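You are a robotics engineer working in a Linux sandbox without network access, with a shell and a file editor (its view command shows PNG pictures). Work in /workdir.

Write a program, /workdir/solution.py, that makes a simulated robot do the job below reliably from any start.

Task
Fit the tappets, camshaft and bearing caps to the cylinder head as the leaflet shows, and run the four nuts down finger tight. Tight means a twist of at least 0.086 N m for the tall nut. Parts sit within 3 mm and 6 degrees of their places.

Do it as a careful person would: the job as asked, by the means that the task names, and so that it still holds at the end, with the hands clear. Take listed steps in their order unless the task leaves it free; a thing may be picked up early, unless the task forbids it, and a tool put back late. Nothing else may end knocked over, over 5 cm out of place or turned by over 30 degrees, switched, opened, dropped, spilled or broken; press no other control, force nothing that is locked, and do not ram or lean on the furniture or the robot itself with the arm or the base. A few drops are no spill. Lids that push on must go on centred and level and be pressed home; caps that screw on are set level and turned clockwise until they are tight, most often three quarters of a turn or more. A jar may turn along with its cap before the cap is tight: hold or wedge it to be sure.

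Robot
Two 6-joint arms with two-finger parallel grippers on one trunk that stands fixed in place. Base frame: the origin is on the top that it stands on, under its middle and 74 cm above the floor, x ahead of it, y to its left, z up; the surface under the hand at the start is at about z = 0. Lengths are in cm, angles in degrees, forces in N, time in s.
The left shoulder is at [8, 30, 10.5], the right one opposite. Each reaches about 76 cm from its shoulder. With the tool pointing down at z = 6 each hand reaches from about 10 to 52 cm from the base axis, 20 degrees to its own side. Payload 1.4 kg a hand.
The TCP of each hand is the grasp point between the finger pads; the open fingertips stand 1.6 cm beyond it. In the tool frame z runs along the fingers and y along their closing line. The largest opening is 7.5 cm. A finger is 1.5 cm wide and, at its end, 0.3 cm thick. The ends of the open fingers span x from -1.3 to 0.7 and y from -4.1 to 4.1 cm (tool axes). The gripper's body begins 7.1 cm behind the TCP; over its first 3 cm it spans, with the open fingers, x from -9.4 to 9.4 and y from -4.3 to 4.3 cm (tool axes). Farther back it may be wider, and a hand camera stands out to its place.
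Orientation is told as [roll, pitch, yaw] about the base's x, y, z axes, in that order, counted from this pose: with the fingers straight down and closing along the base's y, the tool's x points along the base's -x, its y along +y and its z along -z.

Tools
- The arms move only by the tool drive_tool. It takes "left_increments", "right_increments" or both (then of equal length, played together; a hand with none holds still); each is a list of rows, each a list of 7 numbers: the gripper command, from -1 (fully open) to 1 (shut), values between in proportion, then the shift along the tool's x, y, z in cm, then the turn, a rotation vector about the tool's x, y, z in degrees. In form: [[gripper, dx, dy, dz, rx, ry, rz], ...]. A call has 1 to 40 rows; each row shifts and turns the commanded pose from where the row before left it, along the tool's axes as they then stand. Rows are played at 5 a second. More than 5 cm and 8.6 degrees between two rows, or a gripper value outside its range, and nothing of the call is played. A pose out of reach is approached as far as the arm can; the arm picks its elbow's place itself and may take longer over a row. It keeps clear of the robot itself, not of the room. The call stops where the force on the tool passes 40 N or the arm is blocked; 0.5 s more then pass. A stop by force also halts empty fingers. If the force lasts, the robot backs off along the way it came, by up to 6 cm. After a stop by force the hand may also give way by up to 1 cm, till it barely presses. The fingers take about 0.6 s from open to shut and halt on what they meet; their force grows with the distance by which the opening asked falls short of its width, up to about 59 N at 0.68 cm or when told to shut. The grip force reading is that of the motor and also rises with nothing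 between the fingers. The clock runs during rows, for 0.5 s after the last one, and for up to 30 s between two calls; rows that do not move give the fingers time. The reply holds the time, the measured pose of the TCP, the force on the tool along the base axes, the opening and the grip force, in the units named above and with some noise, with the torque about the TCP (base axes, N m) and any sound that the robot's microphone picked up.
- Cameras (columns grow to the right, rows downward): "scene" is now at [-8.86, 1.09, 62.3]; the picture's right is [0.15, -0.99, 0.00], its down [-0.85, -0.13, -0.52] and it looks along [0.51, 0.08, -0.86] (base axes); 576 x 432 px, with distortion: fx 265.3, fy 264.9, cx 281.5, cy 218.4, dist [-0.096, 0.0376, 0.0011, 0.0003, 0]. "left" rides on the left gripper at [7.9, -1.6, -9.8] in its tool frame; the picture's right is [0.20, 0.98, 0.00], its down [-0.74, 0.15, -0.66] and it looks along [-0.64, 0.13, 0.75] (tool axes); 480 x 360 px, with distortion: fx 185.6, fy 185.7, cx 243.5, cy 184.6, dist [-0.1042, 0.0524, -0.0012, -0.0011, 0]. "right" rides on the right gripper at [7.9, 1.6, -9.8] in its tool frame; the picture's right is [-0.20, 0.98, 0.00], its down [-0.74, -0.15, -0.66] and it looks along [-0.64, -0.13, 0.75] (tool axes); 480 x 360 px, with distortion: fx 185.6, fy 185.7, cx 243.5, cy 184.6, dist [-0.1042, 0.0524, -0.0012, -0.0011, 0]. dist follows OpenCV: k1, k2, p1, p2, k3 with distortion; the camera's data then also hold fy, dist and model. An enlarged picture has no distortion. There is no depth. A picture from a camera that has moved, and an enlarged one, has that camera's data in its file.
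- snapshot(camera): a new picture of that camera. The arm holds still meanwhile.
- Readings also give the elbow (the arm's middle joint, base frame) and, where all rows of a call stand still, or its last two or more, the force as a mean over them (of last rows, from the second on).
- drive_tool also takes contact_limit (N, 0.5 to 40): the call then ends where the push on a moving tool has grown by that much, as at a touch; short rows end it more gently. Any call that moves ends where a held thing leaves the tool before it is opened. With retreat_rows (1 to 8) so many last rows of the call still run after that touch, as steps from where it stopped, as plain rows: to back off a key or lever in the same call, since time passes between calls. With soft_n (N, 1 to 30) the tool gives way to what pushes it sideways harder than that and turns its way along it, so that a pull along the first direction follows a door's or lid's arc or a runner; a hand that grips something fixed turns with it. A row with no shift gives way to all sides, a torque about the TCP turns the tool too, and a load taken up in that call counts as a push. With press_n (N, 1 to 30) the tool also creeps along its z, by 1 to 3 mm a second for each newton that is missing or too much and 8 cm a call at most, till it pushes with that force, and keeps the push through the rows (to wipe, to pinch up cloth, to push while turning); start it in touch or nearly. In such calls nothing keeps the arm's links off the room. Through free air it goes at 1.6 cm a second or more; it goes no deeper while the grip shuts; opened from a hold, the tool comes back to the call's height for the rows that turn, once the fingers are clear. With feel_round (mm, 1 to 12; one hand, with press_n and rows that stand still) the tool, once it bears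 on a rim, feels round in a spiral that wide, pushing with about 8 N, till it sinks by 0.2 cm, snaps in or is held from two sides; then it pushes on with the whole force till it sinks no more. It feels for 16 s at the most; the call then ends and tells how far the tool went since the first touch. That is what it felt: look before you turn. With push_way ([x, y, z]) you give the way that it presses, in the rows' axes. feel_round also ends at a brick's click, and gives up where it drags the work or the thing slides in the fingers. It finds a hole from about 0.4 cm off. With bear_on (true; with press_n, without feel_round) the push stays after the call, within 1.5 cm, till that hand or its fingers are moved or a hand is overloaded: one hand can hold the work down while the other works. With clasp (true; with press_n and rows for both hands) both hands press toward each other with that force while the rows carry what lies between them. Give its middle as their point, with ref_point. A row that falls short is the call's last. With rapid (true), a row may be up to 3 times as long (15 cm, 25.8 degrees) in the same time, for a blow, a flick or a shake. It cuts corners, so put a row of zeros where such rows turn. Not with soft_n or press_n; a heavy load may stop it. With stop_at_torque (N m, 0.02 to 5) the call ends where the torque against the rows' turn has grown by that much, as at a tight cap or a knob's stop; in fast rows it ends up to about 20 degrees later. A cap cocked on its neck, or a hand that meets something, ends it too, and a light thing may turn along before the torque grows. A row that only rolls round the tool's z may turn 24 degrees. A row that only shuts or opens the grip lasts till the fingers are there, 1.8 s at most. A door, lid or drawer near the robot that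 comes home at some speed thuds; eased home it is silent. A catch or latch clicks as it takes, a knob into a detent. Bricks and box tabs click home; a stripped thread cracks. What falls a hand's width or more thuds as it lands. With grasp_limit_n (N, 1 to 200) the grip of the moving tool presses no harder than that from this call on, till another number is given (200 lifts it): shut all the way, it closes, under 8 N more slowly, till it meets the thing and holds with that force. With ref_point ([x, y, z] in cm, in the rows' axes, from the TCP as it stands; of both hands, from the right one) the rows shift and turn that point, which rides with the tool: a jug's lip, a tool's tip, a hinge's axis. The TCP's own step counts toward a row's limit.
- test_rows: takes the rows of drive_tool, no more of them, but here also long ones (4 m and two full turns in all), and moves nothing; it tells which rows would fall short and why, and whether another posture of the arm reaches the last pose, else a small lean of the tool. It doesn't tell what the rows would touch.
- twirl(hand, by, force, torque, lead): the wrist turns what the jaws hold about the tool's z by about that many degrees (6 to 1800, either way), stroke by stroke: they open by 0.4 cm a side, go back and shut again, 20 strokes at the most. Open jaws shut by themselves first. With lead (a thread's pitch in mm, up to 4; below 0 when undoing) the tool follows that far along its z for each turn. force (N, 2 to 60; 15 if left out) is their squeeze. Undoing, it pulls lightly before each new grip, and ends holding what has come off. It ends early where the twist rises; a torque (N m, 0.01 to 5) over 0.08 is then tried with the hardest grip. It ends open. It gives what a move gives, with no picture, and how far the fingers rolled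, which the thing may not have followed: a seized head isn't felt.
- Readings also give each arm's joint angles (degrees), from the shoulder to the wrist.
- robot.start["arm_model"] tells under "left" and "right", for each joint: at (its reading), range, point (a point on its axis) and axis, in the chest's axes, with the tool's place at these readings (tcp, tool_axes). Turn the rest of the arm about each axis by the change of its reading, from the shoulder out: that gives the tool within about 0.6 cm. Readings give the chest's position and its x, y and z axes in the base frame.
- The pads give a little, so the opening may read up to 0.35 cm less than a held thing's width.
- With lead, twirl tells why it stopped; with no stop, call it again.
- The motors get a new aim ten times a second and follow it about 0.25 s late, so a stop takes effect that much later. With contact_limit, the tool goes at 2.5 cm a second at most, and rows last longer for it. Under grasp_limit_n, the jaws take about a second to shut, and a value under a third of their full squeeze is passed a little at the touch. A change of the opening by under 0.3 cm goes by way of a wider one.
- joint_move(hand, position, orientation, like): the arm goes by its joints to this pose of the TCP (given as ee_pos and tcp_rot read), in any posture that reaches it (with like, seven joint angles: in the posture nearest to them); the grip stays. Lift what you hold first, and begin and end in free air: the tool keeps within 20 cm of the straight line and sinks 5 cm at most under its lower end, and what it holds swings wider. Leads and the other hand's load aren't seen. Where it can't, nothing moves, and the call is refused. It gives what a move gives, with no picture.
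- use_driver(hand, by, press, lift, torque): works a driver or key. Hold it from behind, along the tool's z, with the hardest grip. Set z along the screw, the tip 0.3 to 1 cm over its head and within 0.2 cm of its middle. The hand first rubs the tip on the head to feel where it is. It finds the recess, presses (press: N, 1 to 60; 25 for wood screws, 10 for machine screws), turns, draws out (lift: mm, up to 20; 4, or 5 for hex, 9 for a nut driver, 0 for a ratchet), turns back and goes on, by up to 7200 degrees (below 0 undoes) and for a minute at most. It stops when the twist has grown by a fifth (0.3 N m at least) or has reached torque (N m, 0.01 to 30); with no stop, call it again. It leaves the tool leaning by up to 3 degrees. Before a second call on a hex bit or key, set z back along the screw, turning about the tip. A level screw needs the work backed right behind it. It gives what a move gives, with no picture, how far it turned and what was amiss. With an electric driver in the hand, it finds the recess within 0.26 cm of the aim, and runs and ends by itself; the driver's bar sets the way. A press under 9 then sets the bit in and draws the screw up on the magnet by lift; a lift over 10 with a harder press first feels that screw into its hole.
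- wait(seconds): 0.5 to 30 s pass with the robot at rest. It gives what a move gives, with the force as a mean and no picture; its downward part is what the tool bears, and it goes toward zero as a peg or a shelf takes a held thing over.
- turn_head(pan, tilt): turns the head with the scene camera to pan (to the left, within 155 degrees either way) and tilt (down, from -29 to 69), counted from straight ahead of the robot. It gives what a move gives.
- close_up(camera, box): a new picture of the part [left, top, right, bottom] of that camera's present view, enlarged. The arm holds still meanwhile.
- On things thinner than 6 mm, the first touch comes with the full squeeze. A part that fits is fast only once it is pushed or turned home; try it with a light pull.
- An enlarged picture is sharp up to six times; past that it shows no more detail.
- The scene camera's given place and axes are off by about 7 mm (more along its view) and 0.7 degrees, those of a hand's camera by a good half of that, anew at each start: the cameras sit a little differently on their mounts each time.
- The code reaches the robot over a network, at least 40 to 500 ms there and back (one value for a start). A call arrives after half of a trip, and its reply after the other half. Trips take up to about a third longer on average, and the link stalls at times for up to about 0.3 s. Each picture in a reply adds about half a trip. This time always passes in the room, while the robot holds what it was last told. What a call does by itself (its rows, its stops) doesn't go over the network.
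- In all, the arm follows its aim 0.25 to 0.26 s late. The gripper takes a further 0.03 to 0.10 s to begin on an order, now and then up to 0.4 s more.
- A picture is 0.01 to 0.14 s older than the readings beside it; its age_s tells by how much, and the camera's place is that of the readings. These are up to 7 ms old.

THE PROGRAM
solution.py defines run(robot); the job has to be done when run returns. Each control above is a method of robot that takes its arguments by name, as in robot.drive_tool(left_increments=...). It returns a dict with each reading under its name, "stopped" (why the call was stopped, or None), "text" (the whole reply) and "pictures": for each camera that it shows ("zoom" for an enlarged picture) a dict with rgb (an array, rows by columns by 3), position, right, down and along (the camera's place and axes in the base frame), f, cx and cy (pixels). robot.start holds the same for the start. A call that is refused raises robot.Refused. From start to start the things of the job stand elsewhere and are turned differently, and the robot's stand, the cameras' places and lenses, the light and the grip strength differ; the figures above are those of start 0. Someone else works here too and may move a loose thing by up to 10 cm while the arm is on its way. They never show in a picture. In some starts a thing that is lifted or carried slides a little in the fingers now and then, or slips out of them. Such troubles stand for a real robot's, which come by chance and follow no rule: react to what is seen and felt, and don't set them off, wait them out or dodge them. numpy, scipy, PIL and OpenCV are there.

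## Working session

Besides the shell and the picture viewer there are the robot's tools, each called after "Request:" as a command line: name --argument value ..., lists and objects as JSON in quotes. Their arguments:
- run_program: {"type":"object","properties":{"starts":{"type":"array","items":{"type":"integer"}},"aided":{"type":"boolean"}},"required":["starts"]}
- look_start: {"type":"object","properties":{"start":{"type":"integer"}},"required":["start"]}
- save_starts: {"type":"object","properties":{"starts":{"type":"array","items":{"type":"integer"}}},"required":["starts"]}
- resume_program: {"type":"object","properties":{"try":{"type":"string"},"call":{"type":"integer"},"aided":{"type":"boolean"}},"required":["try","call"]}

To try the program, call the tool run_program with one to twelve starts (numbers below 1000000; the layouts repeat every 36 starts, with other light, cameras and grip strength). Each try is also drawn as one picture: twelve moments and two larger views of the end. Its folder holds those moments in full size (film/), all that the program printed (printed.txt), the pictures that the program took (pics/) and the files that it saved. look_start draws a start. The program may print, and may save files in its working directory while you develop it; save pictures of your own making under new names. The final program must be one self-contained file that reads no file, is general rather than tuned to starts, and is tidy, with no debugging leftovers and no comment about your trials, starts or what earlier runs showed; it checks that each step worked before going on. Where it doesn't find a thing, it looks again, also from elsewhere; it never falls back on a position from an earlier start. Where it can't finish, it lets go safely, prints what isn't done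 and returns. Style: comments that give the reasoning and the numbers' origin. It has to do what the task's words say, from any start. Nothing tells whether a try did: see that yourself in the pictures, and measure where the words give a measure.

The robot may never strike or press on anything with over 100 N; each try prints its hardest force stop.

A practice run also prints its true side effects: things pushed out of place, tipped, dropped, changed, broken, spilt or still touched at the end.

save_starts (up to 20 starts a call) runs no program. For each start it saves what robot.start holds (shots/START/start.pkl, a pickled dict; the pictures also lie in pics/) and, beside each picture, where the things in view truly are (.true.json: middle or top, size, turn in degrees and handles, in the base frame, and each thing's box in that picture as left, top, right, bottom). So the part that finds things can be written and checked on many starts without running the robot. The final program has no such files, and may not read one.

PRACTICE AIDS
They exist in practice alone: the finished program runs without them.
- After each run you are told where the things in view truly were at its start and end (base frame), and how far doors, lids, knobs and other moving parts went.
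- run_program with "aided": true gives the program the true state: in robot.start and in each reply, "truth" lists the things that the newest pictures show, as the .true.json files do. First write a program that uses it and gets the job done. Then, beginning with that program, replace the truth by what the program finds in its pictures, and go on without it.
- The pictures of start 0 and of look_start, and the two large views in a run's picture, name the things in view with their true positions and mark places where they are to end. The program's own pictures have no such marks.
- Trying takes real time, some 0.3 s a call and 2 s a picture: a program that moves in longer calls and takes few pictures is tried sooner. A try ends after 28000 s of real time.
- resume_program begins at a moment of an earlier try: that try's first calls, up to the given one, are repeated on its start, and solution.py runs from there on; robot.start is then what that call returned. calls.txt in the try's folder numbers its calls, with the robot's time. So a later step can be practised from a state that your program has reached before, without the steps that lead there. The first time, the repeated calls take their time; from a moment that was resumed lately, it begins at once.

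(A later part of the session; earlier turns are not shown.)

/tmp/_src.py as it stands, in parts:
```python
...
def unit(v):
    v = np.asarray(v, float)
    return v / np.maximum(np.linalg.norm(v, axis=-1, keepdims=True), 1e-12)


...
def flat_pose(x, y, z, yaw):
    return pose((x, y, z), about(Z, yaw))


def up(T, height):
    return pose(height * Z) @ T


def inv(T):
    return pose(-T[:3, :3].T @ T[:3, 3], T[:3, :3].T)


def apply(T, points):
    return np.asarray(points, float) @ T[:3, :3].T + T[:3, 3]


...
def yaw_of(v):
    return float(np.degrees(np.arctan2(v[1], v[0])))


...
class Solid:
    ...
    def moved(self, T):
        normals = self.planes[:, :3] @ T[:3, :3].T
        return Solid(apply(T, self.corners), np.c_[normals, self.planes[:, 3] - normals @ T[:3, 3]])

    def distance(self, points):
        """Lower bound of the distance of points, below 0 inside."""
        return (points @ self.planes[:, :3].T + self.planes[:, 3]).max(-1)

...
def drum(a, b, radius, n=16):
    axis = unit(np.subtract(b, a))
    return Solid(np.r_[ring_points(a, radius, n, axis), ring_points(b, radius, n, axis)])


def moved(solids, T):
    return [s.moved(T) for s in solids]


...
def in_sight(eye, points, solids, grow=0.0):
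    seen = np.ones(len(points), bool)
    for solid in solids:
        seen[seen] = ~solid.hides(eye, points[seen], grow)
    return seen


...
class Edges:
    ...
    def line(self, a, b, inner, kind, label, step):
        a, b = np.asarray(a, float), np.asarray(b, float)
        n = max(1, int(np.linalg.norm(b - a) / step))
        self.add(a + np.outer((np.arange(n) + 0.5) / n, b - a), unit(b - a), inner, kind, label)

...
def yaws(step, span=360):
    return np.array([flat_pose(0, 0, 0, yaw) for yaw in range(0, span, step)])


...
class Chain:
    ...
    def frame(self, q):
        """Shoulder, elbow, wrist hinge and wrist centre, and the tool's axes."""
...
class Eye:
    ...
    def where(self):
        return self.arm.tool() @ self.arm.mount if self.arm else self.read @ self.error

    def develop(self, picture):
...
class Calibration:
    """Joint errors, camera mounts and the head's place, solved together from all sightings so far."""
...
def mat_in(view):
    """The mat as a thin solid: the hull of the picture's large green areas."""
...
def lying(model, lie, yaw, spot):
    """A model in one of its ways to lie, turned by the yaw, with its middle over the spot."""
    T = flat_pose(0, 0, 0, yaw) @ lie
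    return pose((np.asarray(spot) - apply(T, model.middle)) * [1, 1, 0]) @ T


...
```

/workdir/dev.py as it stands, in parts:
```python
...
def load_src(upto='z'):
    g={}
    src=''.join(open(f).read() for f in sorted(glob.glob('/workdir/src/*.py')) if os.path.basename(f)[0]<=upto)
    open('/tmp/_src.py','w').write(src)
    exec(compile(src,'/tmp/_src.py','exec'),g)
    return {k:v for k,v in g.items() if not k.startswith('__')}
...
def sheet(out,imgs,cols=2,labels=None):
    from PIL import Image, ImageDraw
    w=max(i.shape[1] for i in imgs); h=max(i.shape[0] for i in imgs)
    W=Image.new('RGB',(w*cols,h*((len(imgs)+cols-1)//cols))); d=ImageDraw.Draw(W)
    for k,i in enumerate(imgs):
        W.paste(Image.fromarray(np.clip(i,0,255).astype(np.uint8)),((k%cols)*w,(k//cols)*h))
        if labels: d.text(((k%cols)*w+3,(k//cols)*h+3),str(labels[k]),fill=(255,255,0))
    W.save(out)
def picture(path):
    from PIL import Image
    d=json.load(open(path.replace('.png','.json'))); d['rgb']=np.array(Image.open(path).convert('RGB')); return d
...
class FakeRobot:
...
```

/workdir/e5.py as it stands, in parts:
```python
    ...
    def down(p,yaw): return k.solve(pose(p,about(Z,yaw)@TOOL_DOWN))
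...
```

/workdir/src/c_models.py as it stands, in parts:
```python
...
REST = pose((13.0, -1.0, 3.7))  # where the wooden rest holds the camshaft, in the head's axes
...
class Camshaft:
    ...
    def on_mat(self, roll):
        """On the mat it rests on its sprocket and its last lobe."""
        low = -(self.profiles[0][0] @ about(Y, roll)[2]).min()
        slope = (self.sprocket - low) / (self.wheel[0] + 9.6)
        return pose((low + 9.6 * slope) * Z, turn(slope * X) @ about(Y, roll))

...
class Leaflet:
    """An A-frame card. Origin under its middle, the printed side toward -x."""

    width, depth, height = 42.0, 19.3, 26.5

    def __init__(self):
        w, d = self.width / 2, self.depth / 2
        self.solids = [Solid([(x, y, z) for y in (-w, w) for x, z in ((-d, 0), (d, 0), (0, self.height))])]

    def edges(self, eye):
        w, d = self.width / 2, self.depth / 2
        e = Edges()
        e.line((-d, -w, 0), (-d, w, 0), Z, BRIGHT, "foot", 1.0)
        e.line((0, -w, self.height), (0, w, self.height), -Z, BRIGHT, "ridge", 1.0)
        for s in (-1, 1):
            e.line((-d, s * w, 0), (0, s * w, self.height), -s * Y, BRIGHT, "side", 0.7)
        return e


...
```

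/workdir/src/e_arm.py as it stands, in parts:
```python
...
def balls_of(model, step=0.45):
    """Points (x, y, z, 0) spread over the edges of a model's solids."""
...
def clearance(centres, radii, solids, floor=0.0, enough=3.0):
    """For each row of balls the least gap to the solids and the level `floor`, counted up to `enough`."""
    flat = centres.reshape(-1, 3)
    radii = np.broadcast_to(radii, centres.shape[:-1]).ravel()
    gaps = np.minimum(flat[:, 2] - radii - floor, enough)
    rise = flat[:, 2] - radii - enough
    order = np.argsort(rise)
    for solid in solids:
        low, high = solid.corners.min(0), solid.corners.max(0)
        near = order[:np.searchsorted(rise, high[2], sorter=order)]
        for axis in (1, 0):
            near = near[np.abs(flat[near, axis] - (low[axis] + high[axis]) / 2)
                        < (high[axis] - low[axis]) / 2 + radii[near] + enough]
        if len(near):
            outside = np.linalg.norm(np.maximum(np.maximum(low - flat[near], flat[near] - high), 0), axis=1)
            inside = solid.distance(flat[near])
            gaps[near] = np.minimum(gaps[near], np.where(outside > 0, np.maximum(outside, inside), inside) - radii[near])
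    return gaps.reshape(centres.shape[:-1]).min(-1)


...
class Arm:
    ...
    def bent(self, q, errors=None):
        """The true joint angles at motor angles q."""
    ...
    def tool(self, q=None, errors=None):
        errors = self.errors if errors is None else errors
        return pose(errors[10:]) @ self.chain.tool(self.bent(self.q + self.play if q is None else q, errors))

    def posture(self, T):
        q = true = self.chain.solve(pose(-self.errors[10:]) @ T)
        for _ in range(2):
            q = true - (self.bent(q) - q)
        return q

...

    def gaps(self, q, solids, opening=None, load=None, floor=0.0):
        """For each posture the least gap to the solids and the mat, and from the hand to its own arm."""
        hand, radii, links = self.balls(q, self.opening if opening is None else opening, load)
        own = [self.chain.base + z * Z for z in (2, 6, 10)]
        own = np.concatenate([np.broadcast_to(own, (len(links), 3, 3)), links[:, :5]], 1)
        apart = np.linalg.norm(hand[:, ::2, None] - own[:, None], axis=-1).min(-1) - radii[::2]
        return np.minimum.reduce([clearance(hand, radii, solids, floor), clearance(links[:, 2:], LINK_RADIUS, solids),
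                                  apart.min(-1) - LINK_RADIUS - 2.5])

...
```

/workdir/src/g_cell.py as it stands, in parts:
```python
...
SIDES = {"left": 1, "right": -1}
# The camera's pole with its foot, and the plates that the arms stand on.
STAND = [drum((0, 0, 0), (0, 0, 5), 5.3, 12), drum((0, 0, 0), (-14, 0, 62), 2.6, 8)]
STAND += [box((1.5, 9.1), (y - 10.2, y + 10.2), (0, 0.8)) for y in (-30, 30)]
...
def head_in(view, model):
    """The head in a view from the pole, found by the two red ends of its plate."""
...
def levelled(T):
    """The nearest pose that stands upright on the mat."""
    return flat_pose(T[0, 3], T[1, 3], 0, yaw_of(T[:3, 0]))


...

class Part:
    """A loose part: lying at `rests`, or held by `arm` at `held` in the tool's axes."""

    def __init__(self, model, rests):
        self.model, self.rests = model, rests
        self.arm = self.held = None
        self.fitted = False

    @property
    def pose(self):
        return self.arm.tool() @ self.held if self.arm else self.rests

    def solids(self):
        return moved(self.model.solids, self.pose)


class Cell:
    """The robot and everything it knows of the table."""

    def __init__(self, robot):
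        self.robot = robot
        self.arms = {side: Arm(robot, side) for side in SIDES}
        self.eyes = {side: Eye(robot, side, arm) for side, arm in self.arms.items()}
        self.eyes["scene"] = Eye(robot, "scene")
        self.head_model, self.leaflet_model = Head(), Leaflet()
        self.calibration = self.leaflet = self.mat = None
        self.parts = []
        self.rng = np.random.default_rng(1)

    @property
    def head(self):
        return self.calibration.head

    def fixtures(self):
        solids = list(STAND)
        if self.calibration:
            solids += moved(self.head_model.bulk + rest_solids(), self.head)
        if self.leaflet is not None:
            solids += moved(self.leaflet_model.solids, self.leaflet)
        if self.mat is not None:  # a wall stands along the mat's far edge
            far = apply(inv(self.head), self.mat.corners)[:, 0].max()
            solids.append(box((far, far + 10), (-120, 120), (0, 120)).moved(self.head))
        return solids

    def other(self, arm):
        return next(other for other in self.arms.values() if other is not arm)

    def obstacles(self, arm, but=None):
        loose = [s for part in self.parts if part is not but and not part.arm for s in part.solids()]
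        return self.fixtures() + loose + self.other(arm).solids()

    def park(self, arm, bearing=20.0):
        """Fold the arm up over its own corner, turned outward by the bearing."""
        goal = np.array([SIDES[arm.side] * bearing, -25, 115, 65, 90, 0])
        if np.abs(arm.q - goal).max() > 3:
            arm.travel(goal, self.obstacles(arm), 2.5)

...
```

View /workdir/v/a.png

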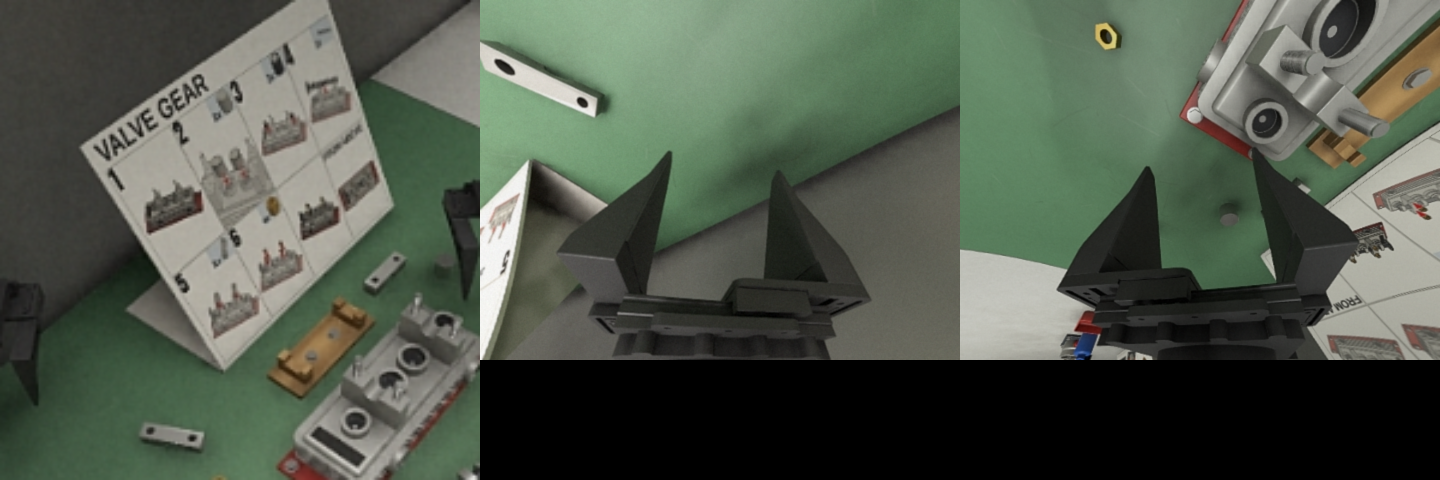

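```bash
cd /workdir; python3 - <<'E'
import re
def sub(f,a,b,cnt=1):
    s=open(f).read(); assert a in s,(f,a); open(f,'w').write(s.replace(a,b) if cnt==0 else s.replace(a,b,cnt))
f='src/c_models.py'
sub(f,'''    """An A-frame card. Origin under its middle, the printed side toward -x."""

    width, depth, height = 42.0, 19.3, 26.5
''','''    """A card that leans back over its foot. Origin under its middle, the printed side toward -x."""

    width, depth, height, ridge = 42.0, 19.3, 26.5, 5.0
''')
sub(f,"((-d, 0), (d, 0), (0, self.height))","((-d, 0), (d, 0), (self.ridge, self.height))")
sub(f,"e.line((0, -w, self.height), (0, w, self.height), -Z","e.line((self.ridge, -w, self.height), (self.ridge, w, self.height), -Z")
sub(f,"e.line((-d, s * w, 0), (0, s * w, self.height), -s * Y","e.line((-d, s * w, 0), (self.ridge, s * w, self.height), -s * Y")
f='src/g_cell.py'
sub(f,"drum((0, 0, 0), (-14, 0, 62), 2.6, 8)]","drum((0, 0, 0), (-8, 0, 36), 2.6, 8)]")
sub(f,'''            far = apply(inv(self.head), self.mat.corners)[:, 0].max()
''','''            far = min(apply(inv(self.head), self.mat.corners)[:, 0].max(), 47.0) - 1
''')
sub(f,'''    def obstacles(self, arm, but=None):
        loose = [s for part in self.parts if part is not but and not part.arm for s in part.solids()]
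        return self.fixtures() + loose + self.other(arm).solids()

    def park(self, arm, bearing=20.0):
        """Fold the arm up over its own corner, turned outward by the bearing."""
        goal = np.array([SIDES[arm.side] * bearing, -25, 115, 65, 90, 0])
        if np.abs(arm.q - goal).max() > 3:
''','''    def obstacles(self, arm, but=None, others=None):
        """All that is in an arm's way; `others` is a posture that the other arm will have by then."""
        loose = [s for part in self.parts if part is not but and not part.arm for s in part.solids()]
        return self.fixtures() + loose + self.unknown + self.other(arm).solids(others)

    def park(self, arm, bearing=20.0):
        goal = parked(arm, bearing)
        if np.abs(arm.q - goal).max() > 3:
''')
sub(f,'''class Part:
''','''def parked(arm, bearing=20.0):
    """The arm folded up over its own corner, turned outward by the bearing."""
    return np.array([SIDES[arm.side] * bearing, -25, 115, 65, 90, 0])


class Part:
''')
sub(f,'''        self.parts = []
''','''        self.parts = []
        self.unknown = []  # what stands in for parts that are not found yet
''')
f='src/e_arm.py'
sub(f,'''    def solids(self):
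        """This arm as others have to see it."""
        joints = self.chain.frame(self.bent(self.q))[0] + self.errors[10:]
        T = self.tool()
        links = [drum(a - 3 * unit(b - a), b + 3 * unit(b - a), 4.5, 8) for a, b in zip(joints, joints[1:])]
''','''    def solids(self, q=None):
        """This arm as others have to see it."""
        q = self.q if q is None else q
        joints = self.chain.frame(self.bent(q))[0] + self.errors[10:]
        T = self.tool(q)
        links = [drum(a - 4 * unit(b - a), b + 4 * unit(b - a), 4.8, 8) for a, b in zip(joints, joints[1:])]
''')
sub(f,'''    flat = centres.reshape(-1, 3)
    radii = np.broadcast_to(radii, centres.shape[:-1]).ravel()
    gaps = np.minimum(flat[:, 2] - radii - floor, enough)
''','''    flat = centres.reshape(-1, 3)
    gaps = np.minimum(centres[..., 2] - radii - floor, enough).ravel()
    radii = np.broadcast_to(radii, centres.shape[:-1]).ravel()
''')
sub(f,'''    def gaps(self, q, solids, opening=None, load=None, floor=0.0):
        """For each posture the least gap to the solids and the mat, and from the hand to its own arm."""
        hand, radii, links = self.balls(q, self.opening if opening is None else opening, load)
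''','''    def gaps(self, q, solids, opening=None, load=None, tips=0.0):
        """For each posture the least gap to the solids and the mat, and from the hand to its own arm.

        The fingertips and the load are credited with `tips` cm above the mat, where they are meant to come near it.
        """
        hand, radii, links = self.balls(q, self.opening if opening is None else opening, load)
        floor = np.where(radii < 0.4, -tips, 0.0)
''')
E
cat > src/i_plan.py <<'E'


# ---------------------------------------------------------------- planning which hand takes what where

RISE = 4.0  # a hand comes down onto a part and leaves it straight, over this height
MOVE = 3.0  # the cost of setting a part down and taking it up again, against 0.2 to 1.5 for an awkward posture


def opening_for(model, on_head):
    """The fingers open wide for a part that may be some millimetres off, and just enough where room is short."""
    return model.width + (0.8 if on_head else 1.6)


def reach_costs(arm, tools):
    """What tool poses cost by how near the joints come to their limits; endless where the arm can't get."""
    q = arm.posture(np.array([tools, up(tools, RISE)]))
    room = arm.chain.room(q).min(0)
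    return np.where(room > 2, 3 / np.maximum(room, 2) + np.abs(q[0, ..., 5]) / 150, np.inf)


def room_costs(arm, tools, opening, solids):
    """What tool poses cost by how near the hand comes to other things on its way down."""
    gaps = np.min([arm.gaps(arm.posture(up(tools, h)), solids, opening, tips=0.8) for h in (0, RISE / 2, RISE)], axis=0)
    return np.where(gaps > 0.1, 0.15 / np.clip(gaps, 0.1, 1), np.inf)


class Move:
    """An arm takes a part at `start` by a hold and brings it to `end`: goal number `goal`, or on the mat."""

    def __init__(self, cost, arm, hold, start, end, goal):
        self.cost, self.arm, self.hold, self.start, self.end, self.goal = cost, arm, hold, start, end, goal


class Planner(Finder):
    """Chooses holds, and stops on the mat where one hold or one arm can't do the whole way."""

    def __init__(self, robot):
        super().__init__(robot)
        self.setbacks = 0  # of the step in hand; each makes the choice more random, so that it doesn't repeat itself

    def on_head(self, T):
        x, y, z = apply(inv(self.head), T[:3, 3])
        return abs(x) < 7 and -14 < y < 17 and z > 4

    def slots(self, part, count, lies):
        """Random free spots on the mat, within reach and in sight of the pole's camera."""
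        model, n, rng = part.model, 6 * count, self.rng
        spots = rng.uniform((8, -45, 0), (55, 45, 0), (n, 3))
        slots = np.array([lying(model, lies[rng.integers(len(lies))], rng.uniform(0, 360), spot) for spot in spots])
        balls = balls_of(model, 1.5)[:, :3] @ slots[:, :3, :3].transpose(0, 2, 1) + slots[:, None, :3, 3]
        solids = self.fixtures() + [s for other in self.parts if other is not part for s in other.solids()]
        solids += [s for arm in self.arms.values() for s in arm.solids(parked(arm))]
        free = (clearance(balls, 0.0, solids, -9) > 2.0) & (self.mat.distance(balls).max(1) < -6)
        return list(slots[free & in_sight(self.eyes["scene"].where()[:3, 3], spots + Z, solids)][:count])

    def plan(self, part, goals, slots=()):
        """The first move of the cheapest way to any goal, or None.

        Reach is quickly reckoned for all stations; room is slow to check, so only for those on the best way so far.
        """
        model, arms = part.model, list(self.arms.values())
        stations = np.array([part.pose, *goals, *slots])[:, None] @ model.turns
        tools = stations[:, None] @ model.holds[:, None]
        costs = np.array([reach_costs(arm, tools) for arm in arms]) + model.efforts[:, None] / 2  # arm, station, hold, turn
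        costs += self.rng.uniform(0, 0.5 * self.setbacks, costs.shape)
        solids = [self.obstacles(arm, part, parked(self.other(arm))) for arm in arms]
        is_goal = np.isin(np.arange(len(stations)), 1 + np.arange(len(goals)))
        checked = set()
        while True:
            best = costs.min(-1)
            value = np.where(is_goal, 0, np.inf)
            for _ in range(4):
                arrivals = best + value[:, None]
                ways = best + arrivals[:, 1:].min(1)[:, None] + MOVE
                value = np.where(is_goal, 0, ways.min((0, 2)))
            if value[0] == np.inf:
                return None
            moves, here = [], 0
            while not is_goal[here]:
                a, hold = np.unravel_index(ways[:, here].argmin(), ways[:, here].shape)
                moves.append((a, hold, here, 1 + arrivals[a, 1:, hold].argmin()))
                here = moves[-1][3]
            new = {(a, station) for a, _, *ends in moves for station in ends} - checked
            if not new:
                a, hold, *ends = moves[0]
                start, end = (stations[i, costs[a, i, hold].argmin()] for i in ends)
                return Move(value[0], arms[a], model.holds[hold], start, end, ends[1] - 1 if is_goal[ends[1]] else None)
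            for a, i in new:
                near = np.isfinite(costs[a, i])
                opening = opening_for(model, self.on_head(stations[i, 0]))
                costs[a, i, near] += room_costs(arms[a], tools[i, near], opening, solids[a])
            checked |= new
E
cat > t16.py <<'E'
from dev import *
G=load_src('i'); globals().update(G)
def cell(n):
    r=FakeRobot(n); c=Planner(r); v=c.eyes['scene'].develop(r.start['pictures']['scene'])
    fit=head_in(v,c.head_model); c.calibration=Calibration(c.eyes,levelled(v.pose@fit.T)); c.mat=mat_in(v)
    M={'large bright tappet':c.large,'small black tappet':c.small,'tall nut':c.nut,'bearing cap':c.cap,'camshaft':c.camshaft}
    seen=[]
    for cam in ('scene','left','right'):
      for t in json.load(open(f'shots/{n}/pics/000_{cam}.true.json'))['things']:
        if t['centre'] in seen: continue
        seen.append(t['centre'])
        if t['name']=='leaflet': c.leaflet=flat_pose(*t['centre'][:2],0,t['yaw']+90)
        elif t['name']=='camshaft':
            if t['centre'][2]>3.5: T=c.head@REST@flat_pose(0,0,0,0)
            else: T=lying(c.camshaft,c.camshaft.on_mat(t['tilt']*SG),t['yaw']+90,t['centre'])
            c.parts.append(Part(c.camshaft,T)); c.ct=t
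        elif t['name'] in M: c.parts.append(Part(M[t['name']],flat_pose(*t['centre'][:2],0,t['yaw']+90)))
    return c
SG=1
if __name__=='__main__':
  for n in map(int,sys.argv[1:]):
    c=cell(n); t0=time.time(); out=[]
    steps=[(c.large,[pose((0,y,6)) for y in (-2.4,2.4)]),(c.small,[pose((0,y,6)) for y in (-9.6,9.6)]),(c.camshaft,[pose((0,0,10))]),(c.cap,[pose((0,y,10)) for y in (-6,6)]),(c.nut,[pose((x,y,12.6)) for x in (-2.8,2.8) for y in (-6,6)])]
    for m,places in steps:
        while places:
            P=[p for p in c.parts if p.model is m and not p.fitted]
            if not P: c.parts.append(Part(m,c.head@places.pop())); c.parts[-1].fitted=True; out.append('?'); continue
            goals=[c.head@p for p in places]
            mv=[(c.plan(p,goals),p) for p in P]; mv=[x for x in mv if x[0]]
            if mv: move,p=min(mv,key=lambda x:x[0].cost)
            else: move,p=None,P[0]
            if not move or move.cost>2*MOVE+2:
                lies=[m.on_mat(r) for r in range(-50,91,20)] if m is c.camshaft else [np.eye(4)]
                move=c.plan(p,goals,c.slots(p,200 if m is c.camshaft else 50,lies))
            if not move: out.append(m.name[:3]+' NONE'); p.rests=c.head@places.pop(); p.fitted=True; continue
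            out.append('%s%s%.1f%s'%(m.name[:3],move.arm.side[0].upper(),move.cost,'>' if move.goal is None else ''))
            p.rests=move.end
            if move.goal is not None: places.pop(move.goal); p.fitted=True
    print(n,c.head[:2,3].round(),'%.0f'%yaw_of(c.head[:3,0]),' '.join(out),'%.0fs'%(time.time()-t0),flush=True)
E
export OMP_NUM_THREADS=1; (python3 t16.py 0 1 2 3 4 5 6 7 8 9 > /tmp/a.txt 2>&1 &) ; sleep 1; python3 t16.py 10 11 12 13 14 15 16 17 18 19; sleep 5; cat /tmp/a.txt
```

```text
10 [29.  5.] 0 lar NONE lar NONE sma NONE sma NONE camL6.6 capL4.5 capR5.0 nutR4.3 nutL4.5 nutR4.5 nutL4.7 4s
11 [26. -0.] -0 lar NONE lar NONE sma NONE ? camL5.4 capL4.8 capR4.9 nutR4.4 nutR4.6 nutL4.8 ? 4s
12 [31.  6.] 0 lar NONE lar NONE sma NONE sma NONE camR4.2 capL4.4 capR4.7 nutR4.3 nutL4.4 nutL4.6 nutR4.6 4s
13 [31.  4.] -0 lar NONE lar NONE sma NONE sma NONE camR4.1 capL4.5 capR4.7 nutR4.4 nutL4.4 nutR4.6 nutR4.7 4s
14 [ 21. -16.] -1 lar NONE lar NONE sma NONE sma NONE camL4.0 capR4.5 capR5.0 nutR4.2 nutL4.4 nutR4.8 nutL5.0 4s
15 [ 30. -14.] 0 lar NONE lar NONE sma NONE sma NONE camL4.3 capR4.4 capR4.9 nutR4.3 nutR4.5 nutR4.6 nutL4.9 4s
16 [25.  6.] 0 lar NONE lar NONE sma NONE sma NONE camL8.4> camR3.8 capL4.5 capR5.2 nutR4.2 nutR4.4 nutL4.4 nutL8.5> nutL4.3 7s
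17 [ 32. -17.] 44 lar NONE lar NONE sma NONE ? camR4.7 capR4.3 capR4.9 nutR4.2 nutR4.4 nutR4.6 nutR4.7 4s
18 [30. -5.] -0 lar NONE lar NONE sma NONE sma NONE camL4.1 capR4.5 capL4.7 nutR4.4 nutL4.4 nutR4.7 nutL4.9 5s
19 [26. -5.] -1 lar NONE lar NONE sma NONE sma NONE camR4.4 capR4.5 capL4.9 nutR4.3 nutR4.3 nutL4.5 ? 4s
0 [31.  6.] 0 lar NONE ? sma NONE sma NONE camR4.1 capL4.6 capR4.7 nutL4.3 nutR4.4 nutL4.7 nutL4.9 3s
1 [31.  1.] 0 lar NONE ? sma NONE sma NONE camL4.2 capL4.5 capL5.7 nutL4.3 nutR4.4 nutR4.6 nutL4.6 3s
2 [31. -5.] -0 lar NONE lar NONE sma NONE sma NONE camL4.1 capR5.1 ? nutL4.4 nutR4.5 nutL4.6 nut NONE 4s
3 [ 31. -14.] 0 lar NONE lar NONE sma NONE sma NONE camL8.5> camR4.4 capR4.7 capL5.5 nutR4.4 nutR4.5 nutL4.7 nutL5.0 5s
4 [32. -4.] 0 lar NONE lar NONE sma NONE sma NONE camL4.2 capR4.6 capL4.6 nutR4.3 nutL4.4 nutR4.5 nutR4.8 4s
5 [31. -5.] -1 lar NONE lar NONE sma NONE sma NONE camL4.0 capR4.6 capL5.1 nutL4.4 nutR4.5 nutL4.6 nutR4.8 4s
6 [31. 10.] 1 lar NONE lar NONE sma NONE sma NONE camR4.1 capL4.7 capL5.1 nutL4.5 nutR4.6 nutL4.8 nutL5.0 4s
7 [31. -5.] -0 lar NONE lar NONE sma NONE sma NONE camL4.1 capL4.7 capL6.9 nutR4.4 nutL4.4 nutR4.6 nutL4.6 4s
8 [31. -5.] -0 lar NONE lar NONE sma NONE sma NONE camL4.1 capR4.3 capL4.9 nutL4.4 nutR4.4 nutL4.6 nutR4.8 4s
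9 [27.  1.] 1 lar NONE lar NONE sma NONE sma NONE camL4.1 capR4.6 capL5.1 nutR4.2 nutL4.4 nutR4.4 nutR5.1 5s
```

```bash
cd /workdir; sed -i 's/pose((0,y,6))/pose((0,y,6.45))/g' t16.py; export OMP_NUM_THREADS=1; (python3 t16.py 0 1 2 3 4 5 6 7 8 9 > /tmp/a.txt 2>&1 &) ; sleep 1; python3 t16.py 10 11 12 13 14 15 16 17 18 19; sleep 5; cat /tmp/a.txt; python3 - <<'E'
from t16 import *
c=cell(2)
for p in c.parts: print(p.model.name,p.pose[:3,3],apply(inv(c.head),p.pose[:3,3]),apply(inv(c.leaflet),p.pose[:3,3]))
E
```

```text
10 [29.  5.] 0 larL4.4 larL5.0 smaR4.4 smaL4.8 camL6.7 capL4.5 capR5.0 nutR4.3 nutL4.5 nutR4.5 nutL4.7 2s
11 [26. -0.] -0 larL4.3 larR4.4 smaR4.3 ? camL5.4 capL4.8 capR4.9 nutR4.4 nutR4.6 nutL4.8 ? 1s
12 [31.  6.] 0 larL4.4 larR4.6 smaR4.4 smaL4.4 camR4.2 capL4.4 capR4.7 nutR4.3 nutL4.4 nutL4.6 nutR4.6 2s
13 [31.  4.] -0 larL4.4 larR4.5 smaR4.4 smaL4.5 camR4.2 capL4.5 capR4.7 nutR4.4 nutL4.4 nutR4.6 nutR4.7 2s
14 [ 21. -16.] -1 larR4.3 larL4.6 smaR4.2 smaR4.8 camL4.0 capR4.5 capR5.0 nutR4.2 nutL4.4 nutR4.8 nutL5.0 2s
15 [ 30. -14.] 0 larR4.5 larR4.9 smaR4.4 smaL5.9 camL4.3 capR4.4 capR4.9 nutR4.3 nutR4.5 nutR4.6 nutL4.9 1s
16 [25.  6.] 0 larL4.2 larR4.4 smaR4.4 smaL4.5 camL8.1> camR3.9 capL4.5 capR5.2 nutR4.2 nutR4.4 nutL4.4 nutL8.5> nutL4.3 3s
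17 [ 32. -17.] 44 larR4.5 larR4.9 smaR4.4 ? camR4.8 capR4.3 capR4.9 nutR4.2 nutR4.4 nutR4.6 nutR4.7 1s
18 [30. -5.] -0 larR4.4 larR4.8 smaL4.4 smaR5.0 camL4.1 capR4.5 capL4.7 nutR4.4 nutL4.4 nutR4.7 nutL4.9 2s
19 [26. -5.] -1 larR4.3 larL4.4 smaR4.4 smaR4.5 camR4.4 capR4.5 capL4.9 nutR4.3 nutR4.3 nutL4.5 ? 1s
0 [31.  6.] 0 larR4.6 ? smaR4.4 smaL4.4 camR4.1 capL4.6 capR4.7 nutL4.3 nutR4.4 nutL4.7 nutL4.9 2s
1 [31.  1.] 0 larR4.5 ? smaL4.4 smaR4.5 camL4.2 capL4.5 capL5.7 nutL4.3 nutR4.4 nutR4.6 nutL4.6 2s
2 [31. -5.] -0 larR4.4 larL4.6 smaL4.4 smaR4.6 camL4.1 capR5.1 ? nutL4.4 nutR4.5 nutL4.6 nut NONE 2s
3 [ 31. -14.] 0 larR4.3 larR4.9 smaR4.5 smaR4.7 camL8.5> camR4.3 capR4.7 capL5.5 nutR4.4 nutR4.5 nutL4.7 nutL5.0 4s
4 [32. -4.] 0 larR4.4 larL4.6 smaL4.4 smaR4.4 camL4.2 capR4.6 capL4.6 nutR4.3 nutL4.4 nutR4.5 nutR4.8 2s
5 [31. -5.] -1 larL4.6 larL5.3 smaL4.4 smaR4.5 camL4.0 capR4.6 capL5.1 nutL4.4 nutR4.5 nutL4.6 nutR4.8 1s
6 [31. 10.] 1 larL4.4 larR4.7 smaL4.4 smaL4.7 camR4.2 capL4.7 capL5.1 nutL4.5 nutR4.6 nutL4.8 nutL5.0 1s
7 [31. -5.] -0 larR4.4 larL4.7 smaL4.4 smaR4.4 camL4.2 capL4.7 capL6.9 nutR4.4 nutL4.4 nutR4.6 nutL4.6 1s
8 [31. -5.] -0 larL4.6 larR4.7 smaR4.4 smaL4.4 camL4.2 capR4.3 capL4.9 nutL4.4 nutR4.4 nutL4.6 nutR4.8 1s
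9 [27.  1.] 1 larR4.3 larL4.6 smaR4.4 smaL4.5 camL4.1 capR4.6 capL5.1 nutR4.2 nutL4.4 nutR4.4 nutR5.1 1s
small tappet [ 19.4 -35.9   0. ] [-11.09 -30.64   0.  ] [-48.39 -32.5    0.  ]
large tappet [ 26.5 -27.7   0. ] [ -4.   -22.43   0.  ] [-40.73 -24.82   0.  ]
large tappet [43.5 20.5  0. ] [12.96 25.79  0.  ] [-20.41  22.08   0.  ]
small tappet [36.5 16.2  0. ] [ 5.96 21.48  0.  ] [-27.69  18.28   0.  ]
cap [13.4 16.7  0. ] [-17.14  21.96   0.  ] [-50.7   20.39   0.  ]
camshaft [43.52 -6.29  3.7 ] [13.  -1.   3.7] [-22.26  -4.65   3.7 ]
nut [41.6 37.1  0. ] [11.04 42.39  0.  ] [-21.15  38.77   0.  ]
nut [36.1 29.2  0. ] [ 5.55 34.48  0.  ] [-27.18  31.27   0.  ]
nut [ 23.5 -16.1   0. ] [ -7.01 -10.83   0.  ] [-42.91 -13.04   0.  ]
nut [ 55.5 -25.9   0. ] [ 25.  -20.6   0. ] [-11.68 -25.05   0.  ]
```

```bash
cd /workdir; python3 - <<'E'
from t16 import *
c=cell(2); p=c.parts[-1]; m=p.model; a=c.arms['right']
tools=(p.pose@m.turns)[None]@m.holds[:,None]
R=reach_costs(a,tools); print(R)
ok=np.isfinite(R)
print(a.posture(tools[ok]))
for nm,S in (('leaf',moved(c.leaflet_model.solids,c.leaflet)),('fix',c.fixtures()),('all',c.obstacles(a,p,parked(c.other(a))))):
    print(nm,a.gaps(a.posture(tools[ok]),S,3.3,tips=0.8))
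print(a.chain.limits)
E
```

```text
[[ inf  inf  inf  inf  inf  inf]
 [ inf  inf  inf  inf  inf  inf]
 [ inf 0.24 0.55  inf  inf  inf]
 [0.91 0.17 0.44  inf  inf  inf]
 [0.77 0.14 0.41  inf  inf  inf]
 [0.72 0.13 0.39  inf  inf  inf]
 [ inf  inf  inf 1.06  inf  inf]
 [ inf  inf  inf 0.91  inf  inf]
 [ inf  inf  inf 0.84  inf  inf]
 [ inf  inf  inf 0.79  inf  inf]]
[[  4.86  49.91  56.47  58.97  93.3   12.43]
 [  4.39  52.17  52.11  65.49  78.98 -46.62]
 [  7.76  52.66  51.3   70.37 111.29  74.69]
 [  5.47  41.5   72.12  44.92  95.01  12.52]
 [  2.38  45.81  64.05  55.47  73.42 -47.47]
 [ 10.69  50.47  56.4   66.67 119.36  76.99]
 [  6.23  34.15  86.45  30.17  97.06  12.39]
 [ -0.02  40.34  75.01  45.09  66.79 -47.97]
 [ 13.55  49.34  60.34  63.77 127.52  79.33]
 [  7.05  28.54  98.67  15.75  99.2   11.96]
 [ -2.49  36.25  84.35  35.    59.92 -47.84]
 [ 12.64  51.77  55.74  71.18  97.89 -99.45]
 [ 15.08  50.89  59.39  67.87 104.89 -97.16]
 [ 17.39  50.78  62.22  65.14 111.93 -94.97]
 [ 19.81  51.51  64.57  62.66 119.98 -92.53]]
leaf [0.82 1.18 1.2  1.2  1.2  1.21 1.21 1.21 1.22 1.22 1.22 1.15 1.15 1.15 1.11]
fix [0.82 1.18 1.2  1.2  1.2  1.21 1.21 1.21 1.22 1.22 1.22 1.15 1.15 1.15 1.11]
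all [0.82 1.18 1.2  1.2  1.2  1.21 1.21 1.21 1.22 1.22 1.22 1.15 1.15 1.15 1.11]
[[-148.  173.]
 [ -88.  118.]
 [   2.  175.]
 [ -88.   88.]
 [   2.  178.]
 [-118.  118.]]
```

```bash
cd /workdir; python3 - <<'E'
from t16 import *
c=cell(2); p=c.parts[-1]; m=p.model
for x in (-2.8,2.8):
  for y in (-6,6):
    g=[c.head@pose((x,y,12.6))]
    mv=c.plan(p,g); print(x,y,mv and (mv.cost,mv.arm.side))
    S=c.slots(p,50,[np.eye(4)]); print(len(S)); mv=c.plan(p,g,S); print(x,y,mv and (mv.cost,mv.arm.side))
print(np.array(S)[:,:2,3])
E
```

```text
-2.8 -6 (np.float64(4.493701529373972), 'right')
50
-2.8 -6 (np.float64(4.493701529373972), 'right')
-2.8 6 (np.float64(4.442020821848784), 'right')
50
-2.8 6 (np.float64(4.442020821848784), 'right')
2.8 -6 (np.float64(4.574136108049425), 'right')
50
2.8 -6 (np.float64(4.574136108049425), 'right')
2.8 6 (np.float64(4.515797490039947), 'right')
50
2.8 6 (np.float64(4.515797490039947), 'right')
[[ 36.83 -44.72]
 [ 45.71  31.79]
 [ 17.93 -24.75]
 [ 43.45  27.97]
 [ 12.44  -5.93]
 [ 18.67  29.4 ]
 [ 16.23 -24.84]
 [ 16.95 -39.2 ]
 [ 28.17  16.88]
 [ 26.27  21.94]
 [ 17.6   32.17]
 [ 36.14 -30.14]
 [  8.18  12.05]
 [ 20.36  -2.16]
 [ 20.88  44.43]
 [ 49.89   6.56]
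 [ 22.29  17.1 ]
 [ 17.38  20.09]
 [ 14.81  23.33]
 [ 46.98 -37.38]
 [ 20.   -10.21]
 [ 26.81  20.68]
 [ 15.82 -23.81]
 [ 47.02  40.54]
 [ 54.76 -41.46]
 [ 16.31  -2.94]
 [ 52.54 -10.62]
 [ 49.14 -27.38]
 [ 12.08 -17.48]
 [ 44.08  26.15]
 [ 24.94 -43.35]
 [ 30.86  28.8 ]
 [ 17.75  34.78]
 [ 54.97 -36.26]
 [ 49.87  -2.8 ]
 [ 11.95  -6.46]
 [ 33.81 -37.82]
 [ 45.72 -24.23]
 [ 18.17  23.2 ]
 [ 39.82  27.42]
 [ 17.68 -27.28]
 [ 33.75 -44.97]
 [ 40.07 -34.  ]
 [ 35.72 -32.34]
 [ 23.38  15.02]
 [ 25.68  16.89]
 [ 11.67   1.55]
 [ 53.48 -27.56]
 [ 42.83  24.76]
 [ 27.78  40.04]]
```

```bash
cd /workdir; python3 - <<'E'
from t16 import *
import cv2
c=cell(2); p=c.parts[-2]; m=p.model; print(yaw_of((inv(c.head)@p.pose)[:3,0]))
for a in c.arms.values():
  tools=(p.pose@yaws(15))[None]@m.holds[:,None]
  R=reach_costs(a,tools); ok=np.isfinite(R)
  Gp=np.full(R.shape,np.nan); Gp[ok]=a.gaps(a.posture(tools[ok]),c.obstacles(a,p,parked(c.other(a))),3.3,tips=0.8); np.set_printoptions(precision=1); print(Gp)
im=picture('shots/2/pics/000_scene.png')['rgb']
sheet('v/a.png',[cv2.resize(im[130:290,220:420],None,fx=4,fy=4,interpolation=cv2.INTER_CUBIC)],1)
E
```

```text
29.056761162959464
[[ nan -2.2  nan  nan  nan  nan  nan  nan  nan  nan -0.6  nan  nan  nan  nan  nan  nan  nan  nan  nan  nan  nan  nan  nan]
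 [ nan  nan  nan  nan  nan  nan  nan  nan  nan  nan  nan  nan  nan  nan  nan  nan  nan  nan  nan  nan  nan  nan  nan  nan]
 [ nan  nan  nan  nan  nan  nan  nan  nan  nan  nan  nan  nan  nan -1.7 -1.5 -1.5 -1.4 -1.4 -1.6 -1.6 -1.5 -1.4 -1.1  nan]
 [ nan  nan  nan  nan  nan  nan  nan  nan  nan  nan  nan  nan  nan -1.6 -1.7 -1.7 -1.4 -1.3 -1.4 -1.4 -1.2 -1.  -1.   nan]
 [ nan  nan  nan  nan  nan  nan  nan  nan  nan  nan  nan  nan -2.1 -2.8 -2.  -1.8 -1.7 -1.5 -1.5 -1.3 -1.1 -1.  -0.9  nan]
 [ nan  nan  nan  nan  nan  nan  nan  nan  nan  nan  nan  nan -3.6 -3.6 -3.6 -2.7 -1.8 -1.8 -1.5 -1.3 -1.1 -0.9 -0.8  nan]
 [-2.2 -3.3  nan  nan  nan  nan  nan  nan  nan  nan -0.5  nan  nan  nan  nan  nan  nan  nan  nan  nan  nan  nan  nan  nan]
 [-2.6 -3.1  nan  nan  nan  nan  nan  nan  nan  nan -0.4 -0.7  nan  nan  nan  nan  nan  nan  nan  nan  nan  nan  nan  nan]
 [-3.2 -3.4  nan  nan  nan  nan  nan  nan  nan  nan -0.4 -0.   nan  nan  nan  nan  nan  nan  nan  nan  nan  nan  nan  nan]
 [-4.1 -4.1  nan  nan  nan  nan  nan  nan  nan -0.5 -0.3  0.   nan  nan  nan  nan  nan  nan  nan  nan  nan  nan  nan  nan]]
[[-1.8 -2.2 -2.2 -2.1 -1.8 -1.9 -1.6 -1.3 -1.2 -1.2  nan  nan  nan  nan  nan  nan  nan -1.5 -1.7 -1.9 -2.2 -2.2 -2.2 -2.1]
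 [-2.  -1.9 -1.8 -2.3 -1.4 -1.5 -1.4 -1.3 -1.2  nan  nan  nan  nan  nan  nan  nan  nan -1.5 -1.5 -1.8 -1.8 -1.8 -1.6 -1.8]
 [-1.1 -1.6 -1.6 -1.5 -1.4 -1.5 -1.5 -1.4 -1.3  nan  nan  nan  nan  nan  nan  nan  nan  nan -1.6 -1.6 -1.5 -1.4 -1.1 -1.6]
 [-0.9 -1.3 -1.4 -1.4 -1.4 -1.5 -1.7 -1.7  nan  nan  nan  nan  nan  nan  nan  nan  nan  nan -1.4 -1.4 -1.2 -1.  -1.  -1.2]
 [-0.6 -1.  -1.1 -1.2 -1.4 -1.5 -1.7 -2.   nan  nan  nan  nan  nan  nan  nan  nan  nan  nan -1.5 -1.3 -1.1 -1.  -0.9 -0.8]
 [-0.3 -0.7 -0.9 -1.1 -1.2 -1.5 -1.8  nan  nan  nan  nan  nan  nan  nan  nan  nan  nan  nan  nan -1.3 -1.1 -0.9 -0.8 -0.2]
 [-2.2 -3.3 -2.8 -2.2 -2.2 -2.  -1.5 -1.4 -1.3 -0.8  nan  nan  nan  nan  nan  nan -1.4 -1.6 -1.7 -2.  -2.4 -2.7 -2.7 -2.3]
 [-2.6 -3.1 -2.9 -2.6 -2.4 -2.1 -1.5 -1.4 -1.  -0.6  nan  nan  nan  nan  nan  nan -1.2 -1.5 -1.8 -2.1 -2.4 -2.9 -3.1 -2.9]
 [-3.2 -3.4 -3.4 -3.2 -2.5 -2.1 -1.6 -1.3 -0.8 -0.5 -0.4  nan  nan  nan  nan  nan -1.  -1.4 -1.7 -2.  -2.5 -3.  -3.4 -3.4]
 [-4.1 -4.1 -4.1 -4.  -3.  -2.1 -1.6 -1.  -0.7 -0.5 -0.3  nan  nan  nan  nan -0.8 -0.9 -1.2 -1.7 -2.1 -2.6 -3.2 -4.1 -4.1]]
```

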